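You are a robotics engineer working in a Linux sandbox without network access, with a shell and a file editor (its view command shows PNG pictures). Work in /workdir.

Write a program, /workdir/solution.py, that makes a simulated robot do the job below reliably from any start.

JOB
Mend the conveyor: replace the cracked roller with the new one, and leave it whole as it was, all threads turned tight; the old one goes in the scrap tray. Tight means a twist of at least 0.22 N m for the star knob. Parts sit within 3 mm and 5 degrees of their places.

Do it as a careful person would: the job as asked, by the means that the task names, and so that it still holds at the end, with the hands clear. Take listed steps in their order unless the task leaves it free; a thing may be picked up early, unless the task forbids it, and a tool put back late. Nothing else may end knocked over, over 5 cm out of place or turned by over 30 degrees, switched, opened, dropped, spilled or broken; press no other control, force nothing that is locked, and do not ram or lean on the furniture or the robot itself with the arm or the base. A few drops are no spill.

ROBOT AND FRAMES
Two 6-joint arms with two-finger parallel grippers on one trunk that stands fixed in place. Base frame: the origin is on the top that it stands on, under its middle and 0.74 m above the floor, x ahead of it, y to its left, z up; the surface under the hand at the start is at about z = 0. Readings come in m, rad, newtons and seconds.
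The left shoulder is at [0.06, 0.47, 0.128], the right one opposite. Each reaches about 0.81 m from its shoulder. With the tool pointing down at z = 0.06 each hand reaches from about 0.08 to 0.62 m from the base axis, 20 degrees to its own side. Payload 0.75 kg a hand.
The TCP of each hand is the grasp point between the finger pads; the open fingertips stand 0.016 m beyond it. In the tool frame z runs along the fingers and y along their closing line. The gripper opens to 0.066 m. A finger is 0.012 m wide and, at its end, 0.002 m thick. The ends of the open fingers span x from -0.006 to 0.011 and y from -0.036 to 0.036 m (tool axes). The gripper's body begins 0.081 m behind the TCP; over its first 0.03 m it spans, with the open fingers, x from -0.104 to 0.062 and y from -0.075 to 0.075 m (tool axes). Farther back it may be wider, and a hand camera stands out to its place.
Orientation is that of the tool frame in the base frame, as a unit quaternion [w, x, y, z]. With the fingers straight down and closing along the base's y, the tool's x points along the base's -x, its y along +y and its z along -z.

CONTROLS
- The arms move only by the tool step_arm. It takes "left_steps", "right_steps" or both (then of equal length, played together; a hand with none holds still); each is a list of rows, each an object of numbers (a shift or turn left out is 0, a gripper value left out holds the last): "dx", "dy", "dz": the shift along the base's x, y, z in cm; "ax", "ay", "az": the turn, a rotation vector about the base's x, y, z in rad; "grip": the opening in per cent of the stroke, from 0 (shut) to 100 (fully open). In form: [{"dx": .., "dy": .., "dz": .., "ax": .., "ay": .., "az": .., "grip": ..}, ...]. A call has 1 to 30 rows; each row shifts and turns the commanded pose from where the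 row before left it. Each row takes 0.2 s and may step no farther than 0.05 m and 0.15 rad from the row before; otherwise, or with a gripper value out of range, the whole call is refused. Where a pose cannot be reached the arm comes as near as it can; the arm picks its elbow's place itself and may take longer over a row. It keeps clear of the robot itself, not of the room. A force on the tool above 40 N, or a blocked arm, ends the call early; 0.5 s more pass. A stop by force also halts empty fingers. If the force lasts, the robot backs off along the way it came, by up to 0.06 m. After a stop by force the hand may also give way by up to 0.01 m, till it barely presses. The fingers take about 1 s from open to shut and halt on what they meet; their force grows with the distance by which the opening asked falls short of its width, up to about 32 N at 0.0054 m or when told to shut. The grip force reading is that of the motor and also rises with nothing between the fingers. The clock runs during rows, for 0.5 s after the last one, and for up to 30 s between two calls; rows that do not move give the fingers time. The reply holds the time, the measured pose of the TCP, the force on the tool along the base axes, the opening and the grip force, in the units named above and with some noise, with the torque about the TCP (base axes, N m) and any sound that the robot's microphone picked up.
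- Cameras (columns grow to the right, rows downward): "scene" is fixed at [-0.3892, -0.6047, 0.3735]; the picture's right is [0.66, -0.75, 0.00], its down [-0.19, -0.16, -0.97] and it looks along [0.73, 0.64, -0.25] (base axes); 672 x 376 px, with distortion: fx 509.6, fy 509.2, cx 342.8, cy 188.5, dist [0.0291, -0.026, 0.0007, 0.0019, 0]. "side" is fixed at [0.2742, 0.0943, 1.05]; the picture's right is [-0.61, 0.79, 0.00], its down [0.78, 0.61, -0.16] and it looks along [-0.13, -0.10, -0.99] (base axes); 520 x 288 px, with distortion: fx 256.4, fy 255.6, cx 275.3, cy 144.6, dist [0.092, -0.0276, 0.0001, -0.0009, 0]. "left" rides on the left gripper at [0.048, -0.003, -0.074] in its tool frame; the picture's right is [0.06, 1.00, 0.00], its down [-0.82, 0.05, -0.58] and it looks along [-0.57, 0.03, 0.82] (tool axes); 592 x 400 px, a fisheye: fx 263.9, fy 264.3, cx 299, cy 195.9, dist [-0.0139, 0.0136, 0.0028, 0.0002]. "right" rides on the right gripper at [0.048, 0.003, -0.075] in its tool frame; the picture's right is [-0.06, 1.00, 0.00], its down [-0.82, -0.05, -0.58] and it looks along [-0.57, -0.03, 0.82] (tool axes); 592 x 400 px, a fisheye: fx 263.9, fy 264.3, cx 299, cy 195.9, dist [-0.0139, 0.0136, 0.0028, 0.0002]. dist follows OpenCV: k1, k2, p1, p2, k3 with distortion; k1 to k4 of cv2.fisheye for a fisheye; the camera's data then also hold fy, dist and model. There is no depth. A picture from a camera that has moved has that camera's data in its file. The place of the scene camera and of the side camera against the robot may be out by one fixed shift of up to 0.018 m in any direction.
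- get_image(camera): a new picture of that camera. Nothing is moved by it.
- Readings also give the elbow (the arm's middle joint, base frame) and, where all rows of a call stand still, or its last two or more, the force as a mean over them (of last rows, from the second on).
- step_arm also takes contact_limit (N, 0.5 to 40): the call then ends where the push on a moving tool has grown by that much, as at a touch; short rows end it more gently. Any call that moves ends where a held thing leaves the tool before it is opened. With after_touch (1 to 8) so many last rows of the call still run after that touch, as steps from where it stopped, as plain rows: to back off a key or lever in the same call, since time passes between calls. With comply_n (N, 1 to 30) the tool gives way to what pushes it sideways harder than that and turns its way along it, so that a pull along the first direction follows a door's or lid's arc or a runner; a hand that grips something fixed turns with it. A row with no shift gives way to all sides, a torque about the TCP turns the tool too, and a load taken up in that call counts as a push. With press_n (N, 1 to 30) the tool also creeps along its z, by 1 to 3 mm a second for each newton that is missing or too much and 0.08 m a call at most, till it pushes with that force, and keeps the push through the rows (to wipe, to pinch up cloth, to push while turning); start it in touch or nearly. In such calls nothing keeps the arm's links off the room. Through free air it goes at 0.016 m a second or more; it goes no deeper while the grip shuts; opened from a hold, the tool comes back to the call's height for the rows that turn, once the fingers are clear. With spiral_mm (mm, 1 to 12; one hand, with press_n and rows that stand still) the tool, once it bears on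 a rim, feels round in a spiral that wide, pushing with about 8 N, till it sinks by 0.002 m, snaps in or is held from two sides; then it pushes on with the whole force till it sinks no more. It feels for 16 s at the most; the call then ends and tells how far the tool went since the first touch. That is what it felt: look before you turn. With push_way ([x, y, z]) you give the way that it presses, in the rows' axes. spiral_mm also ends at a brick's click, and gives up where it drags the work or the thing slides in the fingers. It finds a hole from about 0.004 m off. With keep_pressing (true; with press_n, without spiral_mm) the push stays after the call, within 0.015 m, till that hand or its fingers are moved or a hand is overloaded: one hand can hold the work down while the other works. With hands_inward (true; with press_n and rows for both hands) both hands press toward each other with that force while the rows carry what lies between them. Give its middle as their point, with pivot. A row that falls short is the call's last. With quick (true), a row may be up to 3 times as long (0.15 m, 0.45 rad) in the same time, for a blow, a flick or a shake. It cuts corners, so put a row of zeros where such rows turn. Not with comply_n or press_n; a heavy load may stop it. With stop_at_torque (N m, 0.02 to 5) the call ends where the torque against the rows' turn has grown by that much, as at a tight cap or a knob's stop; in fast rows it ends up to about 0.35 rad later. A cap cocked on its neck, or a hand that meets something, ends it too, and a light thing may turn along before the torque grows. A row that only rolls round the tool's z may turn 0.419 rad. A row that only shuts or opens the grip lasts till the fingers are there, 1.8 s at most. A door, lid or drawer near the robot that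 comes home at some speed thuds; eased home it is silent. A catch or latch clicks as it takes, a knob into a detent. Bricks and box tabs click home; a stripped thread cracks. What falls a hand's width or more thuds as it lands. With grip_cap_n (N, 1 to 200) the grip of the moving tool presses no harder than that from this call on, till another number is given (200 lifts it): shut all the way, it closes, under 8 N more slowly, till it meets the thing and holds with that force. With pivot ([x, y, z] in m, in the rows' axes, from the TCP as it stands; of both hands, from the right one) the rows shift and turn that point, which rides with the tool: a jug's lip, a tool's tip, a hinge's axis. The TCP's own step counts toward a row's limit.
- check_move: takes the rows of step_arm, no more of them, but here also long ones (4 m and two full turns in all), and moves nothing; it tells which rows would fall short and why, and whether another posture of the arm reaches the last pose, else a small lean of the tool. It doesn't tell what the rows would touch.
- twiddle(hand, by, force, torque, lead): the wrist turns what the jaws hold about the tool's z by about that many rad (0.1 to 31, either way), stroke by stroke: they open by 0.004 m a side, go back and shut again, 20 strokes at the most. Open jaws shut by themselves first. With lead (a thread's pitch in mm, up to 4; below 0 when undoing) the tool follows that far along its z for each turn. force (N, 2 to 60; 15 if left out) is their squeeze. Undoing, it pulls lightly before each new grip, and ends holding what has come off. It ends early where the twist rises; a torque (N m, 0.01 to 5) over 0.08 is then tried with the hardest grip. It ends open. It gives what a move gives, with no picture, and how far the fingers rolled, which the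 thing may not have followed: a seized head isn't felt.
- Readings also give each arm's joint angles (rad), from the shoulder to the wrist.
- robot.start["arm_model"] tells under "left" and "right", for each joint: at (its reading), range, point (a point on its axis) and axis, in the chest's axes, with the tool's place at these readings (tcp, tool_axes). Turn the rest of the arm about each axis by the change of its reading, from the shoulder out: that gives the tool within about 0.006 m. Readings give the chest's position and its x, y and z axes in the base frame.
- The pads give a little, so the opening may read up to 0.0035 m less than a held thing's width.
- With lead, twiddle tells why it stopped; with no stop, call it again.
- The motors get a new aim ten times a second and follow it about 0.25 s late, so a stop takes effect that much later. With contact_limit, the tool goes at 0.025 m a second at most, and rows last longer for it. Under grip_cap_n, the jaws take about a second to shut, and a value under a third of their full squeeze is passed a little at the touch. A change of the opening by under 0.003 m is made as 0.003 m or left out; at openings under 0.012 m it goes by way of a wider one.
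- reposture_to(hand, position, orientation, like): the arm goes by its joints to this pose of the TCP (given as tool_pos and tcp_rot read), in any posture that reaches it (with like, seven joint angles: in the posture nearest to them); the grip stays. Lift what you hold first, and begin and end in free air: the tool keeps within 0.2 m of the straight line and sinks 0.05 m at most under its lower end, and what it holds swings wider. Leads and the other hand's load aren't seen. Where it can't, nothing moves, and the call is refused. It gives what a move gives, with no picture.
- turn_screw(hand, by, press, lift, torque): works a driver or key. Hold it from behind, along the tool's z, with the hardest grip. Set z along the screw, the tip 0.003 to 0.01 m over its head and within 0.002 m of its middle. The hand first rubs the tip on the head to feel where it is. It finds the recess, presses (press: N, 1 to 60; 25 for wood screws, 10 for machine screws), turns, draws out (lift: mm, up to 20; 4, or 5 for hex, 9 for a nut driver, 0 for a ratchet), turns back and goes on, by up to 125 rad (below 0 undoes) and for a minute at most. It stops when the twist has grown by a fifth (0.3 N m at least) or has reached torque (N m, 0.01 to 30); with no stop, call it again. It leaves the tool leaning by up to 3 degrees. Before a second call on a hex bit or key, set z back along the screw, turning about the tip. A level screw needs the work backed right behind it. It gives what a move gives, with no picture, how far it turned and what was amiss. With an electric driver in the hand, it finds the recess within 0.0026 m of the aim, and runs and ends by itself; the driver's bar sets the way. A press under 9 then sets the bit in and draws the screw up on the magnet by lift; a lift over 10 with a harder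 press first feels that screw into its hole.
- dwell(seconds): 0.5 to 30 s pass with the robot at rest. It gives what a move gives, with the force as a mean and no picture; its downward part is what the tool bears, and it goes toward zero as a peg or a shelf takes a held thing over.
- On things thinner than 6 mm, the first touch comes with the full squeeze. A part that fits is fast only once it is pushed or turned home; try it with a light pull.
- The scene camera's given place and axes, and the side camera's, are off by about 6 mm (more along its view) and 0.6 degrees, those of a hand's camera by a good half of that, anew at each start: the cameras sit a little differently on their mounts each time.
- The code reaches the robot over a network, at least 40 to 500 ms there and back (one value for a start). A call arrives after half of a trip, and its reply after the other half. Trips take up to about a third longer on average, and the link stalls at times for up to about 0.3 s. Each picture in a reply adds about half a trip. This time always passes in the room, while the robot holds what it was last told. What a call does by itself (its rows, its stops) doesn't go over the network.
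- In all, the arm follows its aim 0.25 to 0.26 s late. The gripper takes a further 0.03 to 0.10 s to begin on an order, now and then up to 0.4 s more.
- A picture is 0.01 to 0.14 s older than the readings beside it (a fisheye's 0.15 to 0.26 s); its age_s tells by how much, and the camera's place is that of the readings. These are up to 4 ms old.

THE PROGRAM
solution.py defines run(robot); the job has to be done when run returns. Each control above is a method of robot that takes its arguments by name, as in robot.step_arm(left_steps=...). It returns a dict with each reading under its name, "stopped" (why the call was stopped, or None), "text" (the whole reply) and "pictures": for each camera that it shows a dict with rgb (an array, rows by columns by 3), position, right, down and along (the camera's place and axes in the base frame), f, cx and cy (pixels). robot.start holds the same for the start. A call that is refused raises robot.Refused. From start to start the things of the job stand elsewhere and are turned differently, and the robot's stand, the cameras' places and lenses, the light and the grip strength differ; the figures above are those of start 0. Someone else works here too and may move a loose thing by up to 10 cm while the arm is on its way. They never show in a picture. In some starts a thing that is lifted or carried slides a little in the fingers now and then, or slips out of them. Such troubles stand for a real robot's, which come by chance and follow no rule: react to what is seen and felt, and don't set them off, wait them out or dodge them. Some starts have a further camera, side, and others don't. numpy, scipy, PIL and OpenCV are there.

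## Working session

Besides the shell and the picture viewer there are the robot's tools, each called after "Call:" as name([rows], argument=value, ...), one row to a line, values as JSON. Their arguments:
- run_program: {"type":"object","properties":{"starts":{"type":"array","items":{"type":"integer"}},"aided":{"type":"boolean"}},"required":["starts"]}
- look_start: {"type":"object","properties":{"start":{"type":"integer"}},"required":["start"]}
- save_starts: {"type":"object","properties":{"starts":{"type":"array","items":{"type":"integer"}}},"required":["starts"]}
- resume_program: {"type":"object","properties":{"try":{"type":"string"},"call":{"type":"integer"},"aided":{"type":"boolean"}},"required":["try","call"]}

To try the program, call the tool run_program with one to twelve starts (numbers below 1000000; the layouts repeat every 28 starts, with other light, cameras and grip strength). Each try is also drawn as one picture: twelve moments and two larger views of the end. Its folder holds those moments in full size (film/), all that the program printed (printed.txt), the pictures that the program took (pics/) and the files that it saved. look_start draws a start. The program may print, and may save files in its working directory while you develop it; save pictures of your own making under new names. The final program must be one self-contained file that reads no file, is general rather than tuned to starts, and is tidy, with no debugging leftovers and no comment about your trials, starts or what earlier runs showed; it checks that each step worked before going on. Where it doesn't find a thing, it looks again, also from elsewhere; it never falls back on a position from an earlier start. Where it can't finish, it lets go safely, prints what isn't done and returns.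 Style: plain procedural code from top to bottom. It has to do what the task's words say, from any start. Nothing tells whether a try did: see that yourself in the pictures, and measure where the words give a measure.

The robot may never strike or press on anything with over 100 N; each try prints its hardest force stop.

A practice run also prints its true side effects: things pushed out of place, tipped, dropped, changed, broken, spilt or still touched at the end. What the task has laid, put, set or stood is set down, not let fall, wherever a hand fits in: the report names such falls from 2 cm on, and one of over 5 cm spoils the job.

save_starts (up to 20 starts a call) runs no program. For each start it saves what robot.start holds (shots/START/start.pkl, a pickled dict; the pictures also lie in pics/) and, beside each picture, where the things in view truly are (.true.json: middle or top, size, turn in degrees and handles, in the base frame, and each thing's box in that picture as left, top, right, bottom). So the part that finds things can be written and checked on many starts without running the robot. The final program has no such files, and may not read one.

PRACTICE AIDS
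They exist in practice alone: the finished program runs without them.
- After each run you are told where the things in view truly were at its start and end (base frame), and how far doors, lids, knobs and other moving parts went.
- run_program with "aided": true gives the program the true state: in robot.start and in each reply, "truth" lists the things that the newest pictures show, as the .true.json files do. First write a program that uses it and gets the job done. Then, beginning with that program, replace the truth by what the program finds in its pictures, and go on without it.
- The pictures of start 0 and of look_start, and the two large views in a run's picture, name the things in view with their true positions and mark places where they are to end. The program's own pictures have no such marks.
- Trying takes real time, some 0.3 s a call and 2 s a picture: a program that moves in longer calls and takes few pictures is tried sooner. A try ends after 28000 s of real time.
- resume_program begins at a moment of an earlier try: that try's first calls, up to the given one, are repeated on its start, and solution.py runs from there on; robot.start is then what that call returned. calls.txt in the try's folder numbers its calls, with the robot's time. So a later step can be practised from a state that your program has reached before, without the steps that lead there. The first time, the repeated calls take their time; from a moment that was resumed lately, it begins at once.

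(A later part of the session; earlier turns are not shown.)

Call:
run_program(starts=[5,6,7,8,9,10,11,12], aided=true)

```text
start 5: the program crashed; ended at 867 s after 461 calls; force stops 0; side effects: none; picture: runs/050_start5/film.png
truly, at the start (base frame, m): yellow roller middle [0.18, -0.03, 0.046], turned -90.0 degrees; yellow roller middle [0.18, -0.09, 0.046], turned -90.0 degrees; new roller middle [0.201, -0.29, 0.016], turned -90.0 degrees; yellow roller middle [0.18, -0.21, 0.046], turned -90.0 degrees; side guide middle [0.25, -0.12, 0.063], turned -90.0 degrees; side guide middle [0.11, -0.12, 0.063], turned 90.0 degrees; star knob middle [0.252, -0.121, 0.075], turned -90.0 degrees; star knob middle [0.108, -0.121, 0.075], turned -90.0 degrees; cracked roller middle [0.18, -0.15, 0.046], turned -90.0 degrees; scrap top [0.242, 0.165, 0.004], turned -100.0 degrees; leaflet middle [0.43, -0.23, 0.133], turned -91.0 degrees; scrap tray middle [0.242, 0.165, 0.018], turned -100.0 degrees
truly, at the end (base frame, m): yellow roller middle [0.179, -0.03, 0.046], turned -90.0 degrees; yellow roller middle [0.18, -0.09, 0.046], turned -90.0 degrees; new roller middle [0.201, -0.29, 0.016], turned -90.0 degrees; yellow roller middle [0.179, -0.21, 0.045], turned -90.0 degrees; side guide middle [-0.042, -0.185, 0.015], turned -82.0 degrees; side guide middle [-0.063, -0.237, 0.013], turned -82.0 degrees; star knob middle [0.301, -0.595, 0.021], turned -1.0 degrees; star knob middle [-0.158, -0.181, 0.015], turned -7.0 degrees; cracked roller middle [0.18, -0.15, 0.046], turned -90.0 degrees; scrap top [0.242, 0.165, 0.004], turned -100.0 degrees; scrap tray middle [0.242, 0.165, 0.018], turned -100.0 degrees
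real 1403 cpu 197 pics 58
Traceback (most recent call last):
  File "solution.py", line 1958, in run
    try: _run(r)
         ~~~~^^^
  File "solution.py", line 1909, in run
    try: persist(cycle(k),t)
         ~~~~~~~^^^^^^^^^^^^
  File "solution.py", line 1896, in persist
    return step(thing)
  File "solution.py", line 1886, in step
    if t.state=='lost': search(arm,t)
                        ~~~~~~^^^^^^^
  File "solution.py", line 1205, in search
    pics.append(picture(arm))
                ~~~~~~~^^^^^
  File "solution.py", line 645, in picture
    pic = prepare(job.robot.get_image(camera=arm.name)['pictures'][arm.name], arm.mount, arm.gap)
                  ~~~~~~~~~~~~~~~~~~~^^^^^^^^^^^^^^^^^
  File "solution.py", line 1938, in call
    assert _time.time()-s.t0<CAP,'time cap'
           ^^^^^^^^^^^^^^^^^^^^^
AssertionError: time cap

start 6: the program ran to its end; ended at 675 s after 308 calls; force stops 0; side effects: none; picture: runs/050_start6/film.png
truly, at the start (base frame, m): yellow roller middle [0.18, 0.12, 0.046], turned -90.0 degrees; yellow roller middle [0.18, 0.06, 0.046], turned -90.0 degrees; new roller middle [0.242, -0.268, 0.016], turned 58.0 degrees; yellow roller middle [0.18, -0.06, 0.046], turned -90.0 degrees; side guide middle [0.25, 0.03, 0.063], turned -90.0 degrees; side guide middle [0.11, 0.03, 0.063], turned 90.0 degrees; star knob middle [0.252, 0.029, 0.075], turned -90.0 degrees; star knob middle [0.108, 0.029, 0.075], turned -90.0 degrees; cracked roller middle [0.18, 0.0, 0.046], turned -90.0 degrees; scrap top [0.235, 0.351, 0.004], turned -121.0 degrees; leaflet middle [0.43, -0.06, 0.133], turned -93.0 degrees; scrap tray middle [0.235, 0.351, 0.018], turned -121.0 degrees
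truly, at the end (base frame, m): yellow roller middle [0.181, 0.12, 0.046], turned -90.0 degrees; yellow roller middle [0.18, 0.06, 0.046], turned -90.0 degrees; new roller middle [0.242, -0.268, 0.016], turned 58.0 degrees; yellow roller middle [0.18, -0.06, 0.045], turned -90.0 degrees; side guide middle [0.367, 0.466, 0.015], turned 150.0 degrees; side guide middle [-0.045, 0.21, 0.013], turned 94.0 degrees; star knob middle [0.256, 0.213, 0.021], turned -20.0 degrees; star knob middle [0.143, 0.223, 0.021], turned -78.0 degrees; cracked roller middle [0.18, 0.0, 0.045], turned -90.0 degrees; scrap top [0.235, 0.351, 0.004], turned -121.0 degrees; scrap tray middle [0.235, 0.351, 0.018], turned -121.0 degrees; leaflet middle [0.43, -0.06, 0.133], turned -93.0 degrees
real 1088 cpu 170 pics 32

start 7: the program ran to its end; ended at 722 s after 359 calls; force stops 0; side effects: none; picture: runs/050_start7/film.png
truly, at the start (base frame, m): yellow roller middle [0.18, 0.17, 0.046], turned -90.0 degrees; yellow roller middle [0.18, 0.11, 0.046], turned -90.0 degrees; new roller middle [0.253, -0.111, 0.016], turned 78.0 degrees; yellow roller middle [0.18, -0.01, 0.046], turned -90.0 degrees; side guide middle [0.25, 0.08, 0.063], turned -90.0 degrees; side guide middle [0.11, 0.08, 0.063], turned 90.0 degrees; star knob middle [0.252, 0.079, 0.075], turned -90.0 degrees; star knob middle [0.108, 0.079, 0.075], turned -90.0 degrees; cracked roller middle [0.18, 0.05, 0.046], turned -90.0 degrees; scrap top [0.267, 0.385, 0.004], turned -113.0 degrees; scrap tray middle [0.267, 0.385, 0.018], turned -113.0 degrees
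truly, at the end (base frame, m): yellow roller middle [0.18, 0.17, 0.045], turned -90.0 degrees; yellow roller middle [0.18, 0.11, 0.045], turned -90.0 degrees; new roller middle [0.253, -0.111, 0.016], turned 78.0 degrees; yellow roller middle [0.181, -0.01, 0.046], turned -90.0 degrees; side guide middle [0.359, 0.529, 0.013], turned -30.0 degrees; side guide middle [-0.037, 0.196, 0.013], turned 90.0 degrees; star knob middle [-0.111, 0.241, 0.021], turned -26.0 degrees; star knob middle [-0.109, 0.187, 0.021], turned -79.0 degrees; cracked roller middle [0.18, 0.05, 0.045], turned -90.0 degrees; scrap top [0.267, 0.385, 0.004], turned -113.0 degrees; scrap tray middle [0.267, 0.385, 0.018], turned -113.0 degrees; leaflet middle [0.46, -0.017, 0.133], turned -94.0 degrees
real 1157 cpu 101 pics 40

start 8: the program ran to its end; ended at 634 s after 337 calls; force stops 0; side effects: none; picture: runs/050_start8/film.png
truly, at the start (base frame, m): yellow roller middle [0.28, 0.17, 0.046], turned -90.0 degrees; yellow roller middle [0.28, 0.11, 0.046], turned -90.0 degrees; new roller middle [0.36, -0.102, 0.016], turned -106.0 degrees; yellow roller middle [0.28, -0.01, 0.046], turned -90.0 degrees; side guide middle [0.35, 0.08, 0.063], turned -90.0 degrees; side guide middle [0.21, 0.08, 0.063], turned 90.0 degrees; star knob middle [0.352, 0.079, 0.075], turned -90.0 degrees; star knob middle [0.208, 0.079, 0.075], turned -90.0 degrees; cracked roller middle [0.28, 0.05, 0.046], turned -90.0 degrees; scrap top [0.25, 0.401, 0.004], turned -97.0 degrees; leaflet middle [0.548, 0.124, 0.133], turned -91.0 degrees; scrap tray middle [0.25, 0.401, 0.018], turned -97.0 degrees
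truly, at the end (base frame, m): yellow roller middle [0.28, 0.17, 0.045], turned -90.0 degrees; yellow roller middle [0.28, 0.11, 0.045], turned -90.0 degrees; new roller middle [0.36, -0.102, 0.016], turned -106.0 degrees; yellow roller middle [0.279, -0.01, 0.046], turned -90.0 degrees; side guide middle [0.017, 0.196, 0.013], turned -89.0 degrees; side guide middle [0.097, 0.199, 0.013], turned 90.0 degrees; star knob middle [0.379, 0.428, 0.021], turned -36.0 degrees; star knob middle [0.327, 0.279, 0.021], turned -23.0 degrees; cracked roller middle [0.28, 0.05, 0.045], turned -90.0 degrees; scrap top [0.25, 0.401, 0.004], turned -97.0 degrees; scrap tray middle [0.25, 0.401, 0.018], turned -97.0 degrees; leaflet middle [0.548, 0.124, 0.133], turned -91.0 degrees
real 1040 cpu 95 pics 37

start 9: the program ran to its end; ended at 684 s after 378 calls; force stops 0; side effects: none; picture: runs/050_start9/film.png
truly, at the start (base frame, m): yellow roller middle [0.33, 0.02, 0.046], turned -90.0 degrees; yellow roller middle [0.33, -0.04, 0.046], turned -90.0 degrees; new roller middle [0.351, -0.376, 0.016], turned -135.0 degrees; yellow roller middle [0.33, -0.16, 0.046], turned -90.0 degrees; side guide middle [0.4, -0.07, 0.063], turned -90.0 degrees; side guide middle [0.26, -0.07, 0.063], turned 90.0 degrees; star knob middle [0.402, -0.071, 0.075], turned -90.0 degrees; star knob middle [0.258, -0.071, 0.075], turned -90.0 degrees; cracked roller middle [0.33, -0.1, 0.046], turned -90.0 degrees; scrap top [0.28, 0.232, 0.004], turned -86.0 degrees; scrap tray middle [0.28, 0.232, 0.018], turned -86.0 degrees; leaflet middle [0.607, -0.16, 0.133], turned -84.0 degrees
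truly, at the end (base frame, m): yellow roller middle [0.33, 0.02, 0.046], turned -90.0 degrees; yellow roller middle [0.33, -0.04, 0.046], turned -90.0 degrees; new roller middle [0.351, -0.376, 0.016], turned -135.0 degrees; yellow roller middle [0.33, -0.16, 0.046], turned -90.0 degrees; side guide middle [0.198, -0.254, 0.013], turned -91.0 degrees; side guide middle [0.27, -0.079, 0.073], turned 88.0 degrees; star knob middle [0.056, -0.192, 0.021], turned 6.0 degrees; star knob middle [0.189, 0.015, 0.021], turned -10.0 degrees; cracked roller middle [0.33, -0.1, 0.046], turned -90.0 degrees; scrap top [0.28, 0.232, 0.004], turned -86.0 degrees; scrap tray middle [0.28, 0.232, 0.018], turned -86.0 degrees; leaflet middle [0.607, -0.16, 0.133], turned -84.0 degrees
real 1214 cpu 192 pics 54

start 10: the program ran to its end; ended at 662 s after 355 calls; force stops 0; side effects: none; picture: runs/050_start10/film.png
truly, at the start (base frame, m): yellow roller middle [0.28, 0.02, 0.046], turned -90.0 degrees; yellow roller middle [0.28, -0.04, 0.046], turned -90.0 degrees; new roller middle [0.43, -0.138, 0.016], turned -180.0 degrees; yellow roller middle [0.28, -0.16, 0.046], turned -90.0 degrees; side guide middle [0.35, -0.07, 0.063], turned -90.0 degrees; side guide middle [0.21, -0.07, 0.063], turned 90.0 degrees; star knob middle [0.352, -0.071, 0.075], turned -90.0 degrees; star knob middle [0.208, -0.071, 0.075], turned -90.0 degrees; cracked roller middle [0.28, -0.1, 0.046], turned -90.0 degrees; scrap top [0.343, 0.256, 0.004], turned -99.0 degrees; scrap tray middle [0.343, 0.256, 0.018], turned -99.0 degrees; leaflet middle [0.59, -0.107, 0.133], turned -87.0 degrees
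truly, at the end (base frame, m): yellow roller middle [0.279, 0.02, 0.045], turned -90.0 degrees; yellow roller middle [0.28, -0.04, 0.045], turned -90.0 degrees; new roller middle [0.43, -0.138, 0.016], turned -180.0 degrees; yellow roller middle [0.279, -0.16, 0.045], turned -90.0 degrees; side guide middle [-0.082, -0.237, 0.013], turned 92.0 degrees; side guide middle [0.07, -0.171, 0.013], turned 90.0 degrees; star knob middle [0.362, -0.355, 0.021], turned -3.0 degrees; star knob middle [-0.002, -0.199, 0.021], turned -15.0 degrees; cracked roller middle [0.279, -0.1, 0.045], turned -90.0 degrees; scrap top [0.343, 0.256, 0.004], turned -99.0 degrees; scrap tray middle [0.343, 0.256, 0.018], turned -99.0 degrees; leaflet middle [0.59, -0.107, 0.133], turned -87.0 degrees
real 1088 cpu 150 pics 38

start 11: the program ran to its end; ended at 696 s after 342 calls; force stops 0; side effects: none; picture: runs/050_start11/film.png
truly, at the start (base frame, m): yellow roller middle [0.18, 0.07, 0.046], turned -90.0 degrees; yellow roller middle [0.18, 0.01, 0.046], turned -90.0 degrees; new roller middle [0.302, -0.07, 0.016], turned 179.0 degrees; yellow roller middle [0.18, -0.11, 0.046], turned -90.0 degrees; side guide middle [0.25, -0.02, 0.063], turned -90.0 degrees; side guide middle [0.11, -0.02, 0.063], turned 90.0 degrees; star knob middle [0.252, -0.021, 0.075], turned -90.0 degrees; star knob middle [0.108, -0.021, 0.075], turned -90.0 degrees; cracked roller middle [0.18, -0.05, 0.046], turned -90.0 degrees; scrap top [0.268, 0.211, 0.004], turned -117.0 degrees; leaflet middle [0.446, -0.151, 0.133], turned -93.0 degrees; scrap tray middle [0.268, 0.211, 0.018], turned -117.0 degrees
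truly, at the end (base frame, m): yellow roller middle [0.18, 0.07, 0.046], turned -90.0 degrees; yellow roller middle [0.18, 0.01, 0.046], turned -90.0 degrees; new roller middle [0.302, -0.07, 0.016], turned 179.0 degrees; yellow roller middle [0.18, -0.11, 0.045], turned -90.0 degrees; side guide middle [-0.164, -0.224, 0.013], turned 92.0 degrees; side guide middle [-0.031, -0.2, 0.013], turned 89.0 degrees; star knob middle [0.261, -0.316, 0.021], turned -87.0 degrees; star knob middle [-0.099, -0.189, 0.021], turned -28.0 degrees; cracked roller middle [0.18, -0.05, 0.046], turned -90.0 degrees; scrap top [0.268, 0.211, 0.004], turned -117.0 degrees; leaflet middle [0.446, -0.151, 0.133], turned -93.0 degrees; scrap tray middle [0.268, 0.211, 0.018], turned -117.0 degrees
real 1188 cpu 200 pics 40

start 12: the program ran to its end; ended at 610 s after 342 calls; force stops 0; side effects: none; picture: runs/050_start12/film.png
truly, at the start (base frame, m): yellow roller middle [0.33, -0.03, 0.046], turned -90.0 degrees; yellow roller middle [0.33, -0.09, 0.046], turned -90.0 degrees; new roller middle [0.483, -0.194, 0.016], turned -3.0 degrees; yellow roller middle [0.33, -0.21, 0.046], turned -90.0 degrees; side guide middle [0.4, -0.12, 0.063], turned -90.0 degrees; side guide middle [0.26, -0.12, 0.063], turned 90.0 degrees; star knob middle [0.402, -0.121, 0.075], turned -90.0 degrees; star knob middle [0.258, -0.121, 0.075], turned -90.0 degrees; cracked roller middle [0.33, -0.15, 0.046], turned -90.0 degrees; scrap top [0.303, 0.165, 0.004], turned -80.0 degrees; scrap tray middle [0.303, 0.165, 0.018], turned -80.0 degrees; leaflet middle [0.632, -0.198, 0.133], turned -91.0 degrees
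truly, at the end (base frame, m): yellow roller middle [0.33, -0.03, 0.046], turned -90.0 degrees; yellow roller middle [0.33, -0.09, 0.046], turned -90.0 degrees; new roller middle [0.483, -0.194, 0.016], turned -3.0 degrees; yellow roller middle [0.33, -0.21, 0.045], turned -90.0 degrees; side guide middle [0.325, -0.507, 0.013], turned -28.0 degrees; side guide middle [0.146, -0.131, 0.015], turned 92.0 degrees; star knob middle [0.195, 0.025, 0.021], turned 81.0 degrees; star knob middle [0.086, -0.06, 0.014], turned -83.0 degrees; cracked roller middle [0.33, -0.15, 0.045], turned -90.0 degrees; scrap top [0.303, 0.165, 0.004], turned -80.0 degrees; scrap tray middle [0.303, 0.165, 0.018], turned -80.0 degrees; leaflet middle [0.632, -0.198, 0.133], turned -91.0 degrees
real 1019 cpu 101 pics 39
```

```bash
cd /workdir && for s in 5 6 7 8 9 10 11 12; do echo "== $s"; grep "INJECT\|TROUBLE\|FOUND\|RECOVERED\|drawn" runs/050_start$s/o.txt | grep -v injected | cut -c1-200; done
```

```text
== 5
144 271.2 INJECT drop near guide leg 1 of 3 [-208.0, -78.0, 120.2] -89.1
156 290.1 FOUND near guide guide loose [-206.5, -71.3, 13.0] [([80.7, -2.4, 63.0], 0, None), ([-195.2, -67.6, 13.0], 0, None)]
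156 290.1 RECOVERED near guide
166 312.0 TROUBLE the far guide has left the fingers
190 345.3 INJECT drop far guide leg 1 of 3 [56.6, 2.8, 86.4] 92.0
202 369.5 FOUND far guide leaning guide loose [63.3, -0.1, 70.0] [([73.7, -2.3, 70.0], 38, None), ([-195.2, -67.6, 13.0], 0, None)]
230 422.3 TROUBLE the far guide had to be righted first
241 439.7 FOUND far guide guide loose [-124.9, -71.8, 13.0] [([-117.2, -69.7, 13.0], 0, None), ([-195.2, -67.6, 13.0], 0, None)]
241 439.7 RECOVERED far guide
257 470.8 INJECT drop near guide leg 1 of 3 [-55.1, -3.0, 122.0] -89.6
269 494.4 FOUND near guide leaning guide loose [-168.6, -11.0, 41.5] [([-141.2, -69.3, 20.0], 57, None), ([-163.3, 1.0, 32.0], 72, None)]
297 541.1 TROUBLE the near guide had to be righted first
309 563.6 FOUND near guide fallen guide loose [-206.5, -70.6, 13.0] [([-150.2, -69.2, 15.0], 90, None), ([-199.2, -66.6, 15.0], 90, None)]
337 608.4 TROUBLE the near guide had to be righted first
349 627.4 FOUND near guide leaning guide loose [-293.9, -165.3, 28.0] [([-150.2, -69.2, 15.0], 90, None), ([-282.1, -135.4, 13.0], 0, None)]
374 667.8 TROUBLE the near guide had to be righted first
385 685.4 FOUND near guide guide loose [-157.9, -70.1, 13.0] [([-150.2, -69.2, 15.0], 90, None), ([-191.8, -113.7, 13.0], 0, None)]
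398 737.0 drawn [-30.0, -0.0, 0.0] [-36.7, -0.6, 1.2] [ 1.2 -2.1  3.9]
426 810.0 TROUBLE the near guide is not in the fingers
438 828.9 FOUND near guide leaning guide loose [-209.9, -71.2, 37.0] [([-189.2, -65.7, 15.0], 90, None), ([-210.9, -115.4, 13.0], 0, None)]
452 847.8 TROUBLE the near guide is not in the fingers
== 6
149 307.7 INJECT drop near guide leg 2 of 4 [-98.1, 174.5, 91.0] -87.7
163 334.2 FOUND near guide leaning guide loose [-73.8, 186.9, 49.1] [([69.0, 4.6, 63.0], 0, None), ([-72.8, 195.5, 49.0], 17, None)]
181 389.9 TROUBLE the near guide has left the fingers
194 415.0 FOUND near guide leaning guide loose [-93.7, 183.2, 40.0] [([69.0, 4.6, 63.0], 0, None), ([-85.8, 197.8, 46.0], 16, None)]
222 465.1 TROUBLE the near guide had to be righted first
234 488.9 FOUND near guide guide loose [-236.8, 185.6, 13.0] [([69.0, 4.6, 63.0], 0, None), ([-221.0, 192.5, 13.0], 0, None)]
234 488.9 RECOVERED near guide
251 516.4 INJECT drop far guide leg 1 of 3 [4.5, 42.8, 92.8] 92.2
264 545.2 FOUND far guide leaning guide loose [35.1, 11.5, 76.0] [([33.3, 15.5, 76.0], 90, None), ([-221.0, 192.5, 13.0], 0, None)]
294 613.1 TROUBLE the far guide had to be righted first
306 638.5 FOUND far guide guide loose [215.0, 435.0, 13.0] [([197.8, 437.2, 15.0], 90, None), ([-221.0, 192.5, 13.0], 0, None)]
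306 638.5 RECOVERED far guide
== 7
146 308.1 INJECT drop near guide leg 1 of 3 [-92.3, 26.1, 142.2] -90.2
152 317.8 FOUND near guide guide seated [-62.4, 0.6, 64.3] [([68.6, -3.3, 63.0], 0, None), ([-64.4, -3.6, 70.0], 38, None)]
160 333.6 TROUBLE the near guide is not in the fingers
162 337.0 FOUND near guide guide seated [-62.4, 0.6, 64.3] [([68.6, -3.3, 63.0], 0, None), ([-66.4, -3.6, 71.0], 30, None)]
182 366.9 RECOVERED near guide
196 388.7 INJECT drop far guide leg 1 of 3 [-126.7, 91.8, 94.1] 89.9
209 414.4 FOUND far guide fallen guide loose [-121.0, 73.2, 13.0] [([-124.5, 68.3, 15.0], 90, None), ([-216.6, 112.2, 13.0], 0, None)]
233 479.7 TROUBLE the far guide had to be righted first
246 507.8 FOUND far guide guide loose [183.9, 474.8, 13.0] [([191.8, 474.9, 13.0], 0, None), ([-216.6, 112.2, 13.0], 0, None)]
272 555.1 RECOVERED far guide
300 614.1 drawn [-21.2, -21.2, 0.0] [-24.4, -25.3, -0.5] [ 0.9 -0.2  0.2]
319 640.6 INJECT drop near guide leg 1 of 3 [-102.8, 76.9, 109.3] -93.9
332 670.1 FOUND near guide guide loose [-150.5, 119.7, 13.0] [([176.9, 445.8, 13.0], 0, None), ([-149.6, 116.3, 13.0], 0, None)]
356 716.3 RECOVERED near guide
== 8
146 283.4 INJECT drop near guide leg 1 of 3 [-91.6, 16.0, 87.9] -90.2
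160 311.0 FOUND near guide leaning guide loose [-40.0, -11.1, 73.0] [([69.3, -0.5, 63.0], 0, None), ([-40.6, -7.2, 76.0], 90, None)]
189 360.3 TROUBLE the near guide had to be righted first
201 383.0 FOUND near guide fallen guide loose [-216.6, 111.3, 13.0] [([69.3, -0.5, 63.0], 0, None), ([-218.3, 107.7, 15.0], 90, None)]
227 428.9 TROUBLE the near guide had to be righted first
240 453.1 FOUND near guide guide loose [-212.9, 120.0, 13.0] [([69.3, -0.5, 63.0], 0, None), ([-215.4, 118.7, 13.0], 0, None)]
269 501.6 RECOVERED near guide
281 516.9 INJECT drop far guide leg 1 of 3 [13.5, 14.7, 86.8] 89.4
294 544.8 FOUND far guide leaning guide loose [64.2, 0.5, 70.0] [([62.3, -0.6, 70.0], 39, None), ([-184.4, 116.9, 13.0], 0, None)]
321 596.1 TROUBLE the far guide had to be righted first
334 619.7 FOUND far guide guide loose [-262.1, 115.3, 13.0] [([-264.4, 113.4, 13.0], 0, None), ([-184.4, 116.9, 13.0], 0, None)]
334 619.7 RECOVERED far guide
== 9
141 257.0 INJECT drop near guide leg 1 of 3 [-115.1, -28.8, 94.9] -88.5
150 272.8 FOUND near guide guide seated [-64.5, 0.0, 82.3] [([76.4, -2.9, 63.0], 0, None), ([-53.8, -8.4, 73.0], 50, None)]
160 285.2 TROUBLE the near guide is not in the fingers
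162 288.1 FOUND near guide guide seated [-64.5, 0.0, 82.3] [([76.4, -2.9, 63.0], 0, None), ([-53.8, -8.4, 73.0], 50, None)]
171 297.8 TROUBLE the near guide is not in the fingers
173 300.7 FOUND near guide guide seated [-64.5, 0.0, 82.3] [([76.4, -2.9, 63.0], 0, None), ([-53.8, -8.4, 73.0], 50, None)]
181 309.0 TROUBLE the near guide is not in the fingers
183 312.3 FOUND near guide guide seated [-64.5, 0.0, 82.3] [([76.4, -2.9, 63.0], 0, None), ([-53.8, -8.4, 73.0], 50, None)]
195 330.4 TROUBLE the near guide is not in the fingers
197 333.4 FOUND near guide guide seated [-64.5, 0.0, 82.3] [([76.4, -2.9, 63.0], 0, None), ([-53.8, -8.4, 73.0], 50, None)]
205 345.0 TROUBLE the conveyor is not seen where it should be
207 348.0 FOUND near guide guide seated [-64.5, 0.0, 82.3] [([76.4, -2.9, 63.0], 0, None), ([-53.8, -8.4, 73.0], 50, None)]
215 354.9 TROUBLE the conveyor is not seen where it should be
217 358.2 FOUND near guide guide seated [-64.5, 0.0, 82.3] [([76.4, -2.9, 63.0], 0, None), ([-53.8, -8.4, 73.0], 50, None)]
226 366.2 TROUBLE the conveyor is not seen where it should be
226 366.2 NOT RECOVERED near guide the conveyor is not seen where it should be [([76.4, -2.9, 63.0], 0, None), ([-53.8, -8.4, 73.0], 50, None)]
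242 385.5 INJECT drop far guide leg 0 of 3 [55.8, -2.1, 95.4] 91.7
252 402.9 FOUND far guide guide seated [70.4, 0.8, 64.5] [([76.4, -2.9, 63.0], 0, None), ([-53.8, -8.4, 73.0], 50, None)]
275 432.0 RECOVERED far guide
293 452.6 INJECT drop far guide leg 1 of 3 [56.7, -1.4, 122.8] 91.4
337 608.3 FOUND far guide leaning guide loose [19.2, -19.4, 74.5] [([24.9, -23.5, 75.0], 0, None), ([-53.8, -8.4, 73.0], 50, None)]
365 653.9 TROUBLE the far guide had to be righted first
376 671.2 FOUND far guide guide loose [-136.9, -178.3, 13.0] [([-130.4, -181.5, 13.0], 0, None), ([-53.8, -8.4, 73.0], 50, None)]
376 671.2 RECOVERED far guide
== 10
147 272.4 INJECT drop near guide leg 1 of 3 [-153.4, -68.7, 94.5] -89.5
159 295.6 FOUND near guide guide loose [-123.4, -35.7, 13.0] [([68.6, 0.3, 63.0], 0, None), ([-123.6, -33.4, 13.0], 0, None)]
171 323.3 drawn [-26.0, -15.0, 0.0] [-26.8, -18.0, -0.2] [-0.3 -0.6 -0.2]
200 356.5 RECOVERED near guide
217 375.8 INJECT drop far guide leg 1 of 3 [14.7, -14.1, 86.4] 90.8
230 403.3 FOUND far guide leaning guide loose [61.3, -11.8, 71.5] [([58.6, -12.6, 73.0], 49, None), ([-212.0, -98.8, 13.0], 0, None)]
259 456.4 TROUBLE the far guide had to be righted first
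272 476.3 FOUND far guide leaning guide loose [51.3, -452.2, 9.6] [([47.6, -452.6, 15.0], 90, None), ([-212.0, -98.8, 13.0], 0, None)]
301 542.7 TROUBLE the far guide had to be righted first
314 562.5 FOUND far guide fallen guide loose [48.1, -451.7, 13.0] [([43.6, -449.5, 15.0], 90, None), ([-212.0, -98.8, 13.0], 0, None)]
341 629.1 TROUBLE the far guide had to be righted first
353 648.4 FOUND far guide guide loose [-357.4, -168.4, 13.0] [([-364.5, -163.8, 13.0], 0, None), ([-212.0, -98.8, 13.0], 0, None)]
353 648.4 RECOVERED far guide
== 11
146 286.5 INJECT drop near guide leg 1 of 4 [-58.9, -41.4, 95.1] -88.2
152 295.6 FOUND near guide guide seated [-71.5, 1.4, 63.7] [([76.3, -2.4, 63.0], 0, None), ([-63.7, 1.3, 63.0], 0, None)]
174 331.1 RECOVERED near guide
189 351.8 INJECT drop far guide leg 1 of 3 [-114.1, -136.9, 94.8] 91.5
201 372.6 FOUND far guide leaning guide loose [-39.7, -180.4, 34.0] [([-37.5, -183.5, 48.0], 18, None), ([-209.3, -175.0, 13.0], 0, None)]
232 433.8 TROUBLE the far guide had to be righted first
244 454.6 FOUND far guide fallen guide loose [127.4, -483.7, 13.0] [([137.3, -465.1, 13.0], 0, None), ([-209.3, -175.0, 13.0], 0, None)]
288 551.2 TROUBLE the far guide has left the fingers
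300 572.8 FOUND far guide fallen guide loose [-159.7, -157.2, 13.0] [([-161.0, -162.2, 15.0], 90, None), ([-209.3, -175.0, 13.0], 0, None)]
327 643.1 TROUBLE the far guide had to be righted first
340 665.1 FOUND far guide guide loose [-341.7, -196.8, 13.0] [([-342.9, -195.5, 13.0], 0, None), ([-209.3, -175.0, 13.0], 0, None)]
340 665.1 RECOVERED far guide
== 12
141 265.7 INJECT drop near guide leg 1 of 3 [-171.8, -9.9, 90.6] -90.4
153 288.7 FOUND near guide guide loose [-134.0, -3.1, 13.0] [([74.5, 8.3, 63.0], 0, None), ([-126.5, 4.9, 13.0], 0, None)]
178 332.8 RECOVERED near guide
190 348.3 INJECT drop far guide leg 1 of 3 [-117.3, -75.1, 92.8] 89.5
202 367.4 FOUND far guide leaning guide loose [-112.5, -66.6, 53.5] [([-107.0, -60.0, 52.0], 24, None), ([-209.4, -3.7, 13.0], 0, None)]
231 423.8 TROUBLE the far guide had to be righted first
243 443.9 FOUND far guide guide loose [20.4, -342.6, 13.0] [([8.1, -362.2, 13.0], 0, None), ([-212.5, 1.3, 13.0], 0, None)]
267 479.2 RECOVERED far guide
285 502.1 INJECT drop near guide leg 1 of 3 [-58.1, 0.7, 93.6] -90.5
297 525.6 FOUND near guide guide loose [-109.6, -1.1, 13.0] [([2.2, -379.2, 13.0], 0, None), ([-105.5, 6.0, 13.0], 0, None)]
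311 572.4 drawn [-95.3, -55.0, 0.0] [-102.8, -60.4, -8.0] [-0.3 -1.5 -0.7]
340 605.4 RECOVERED near guide
```

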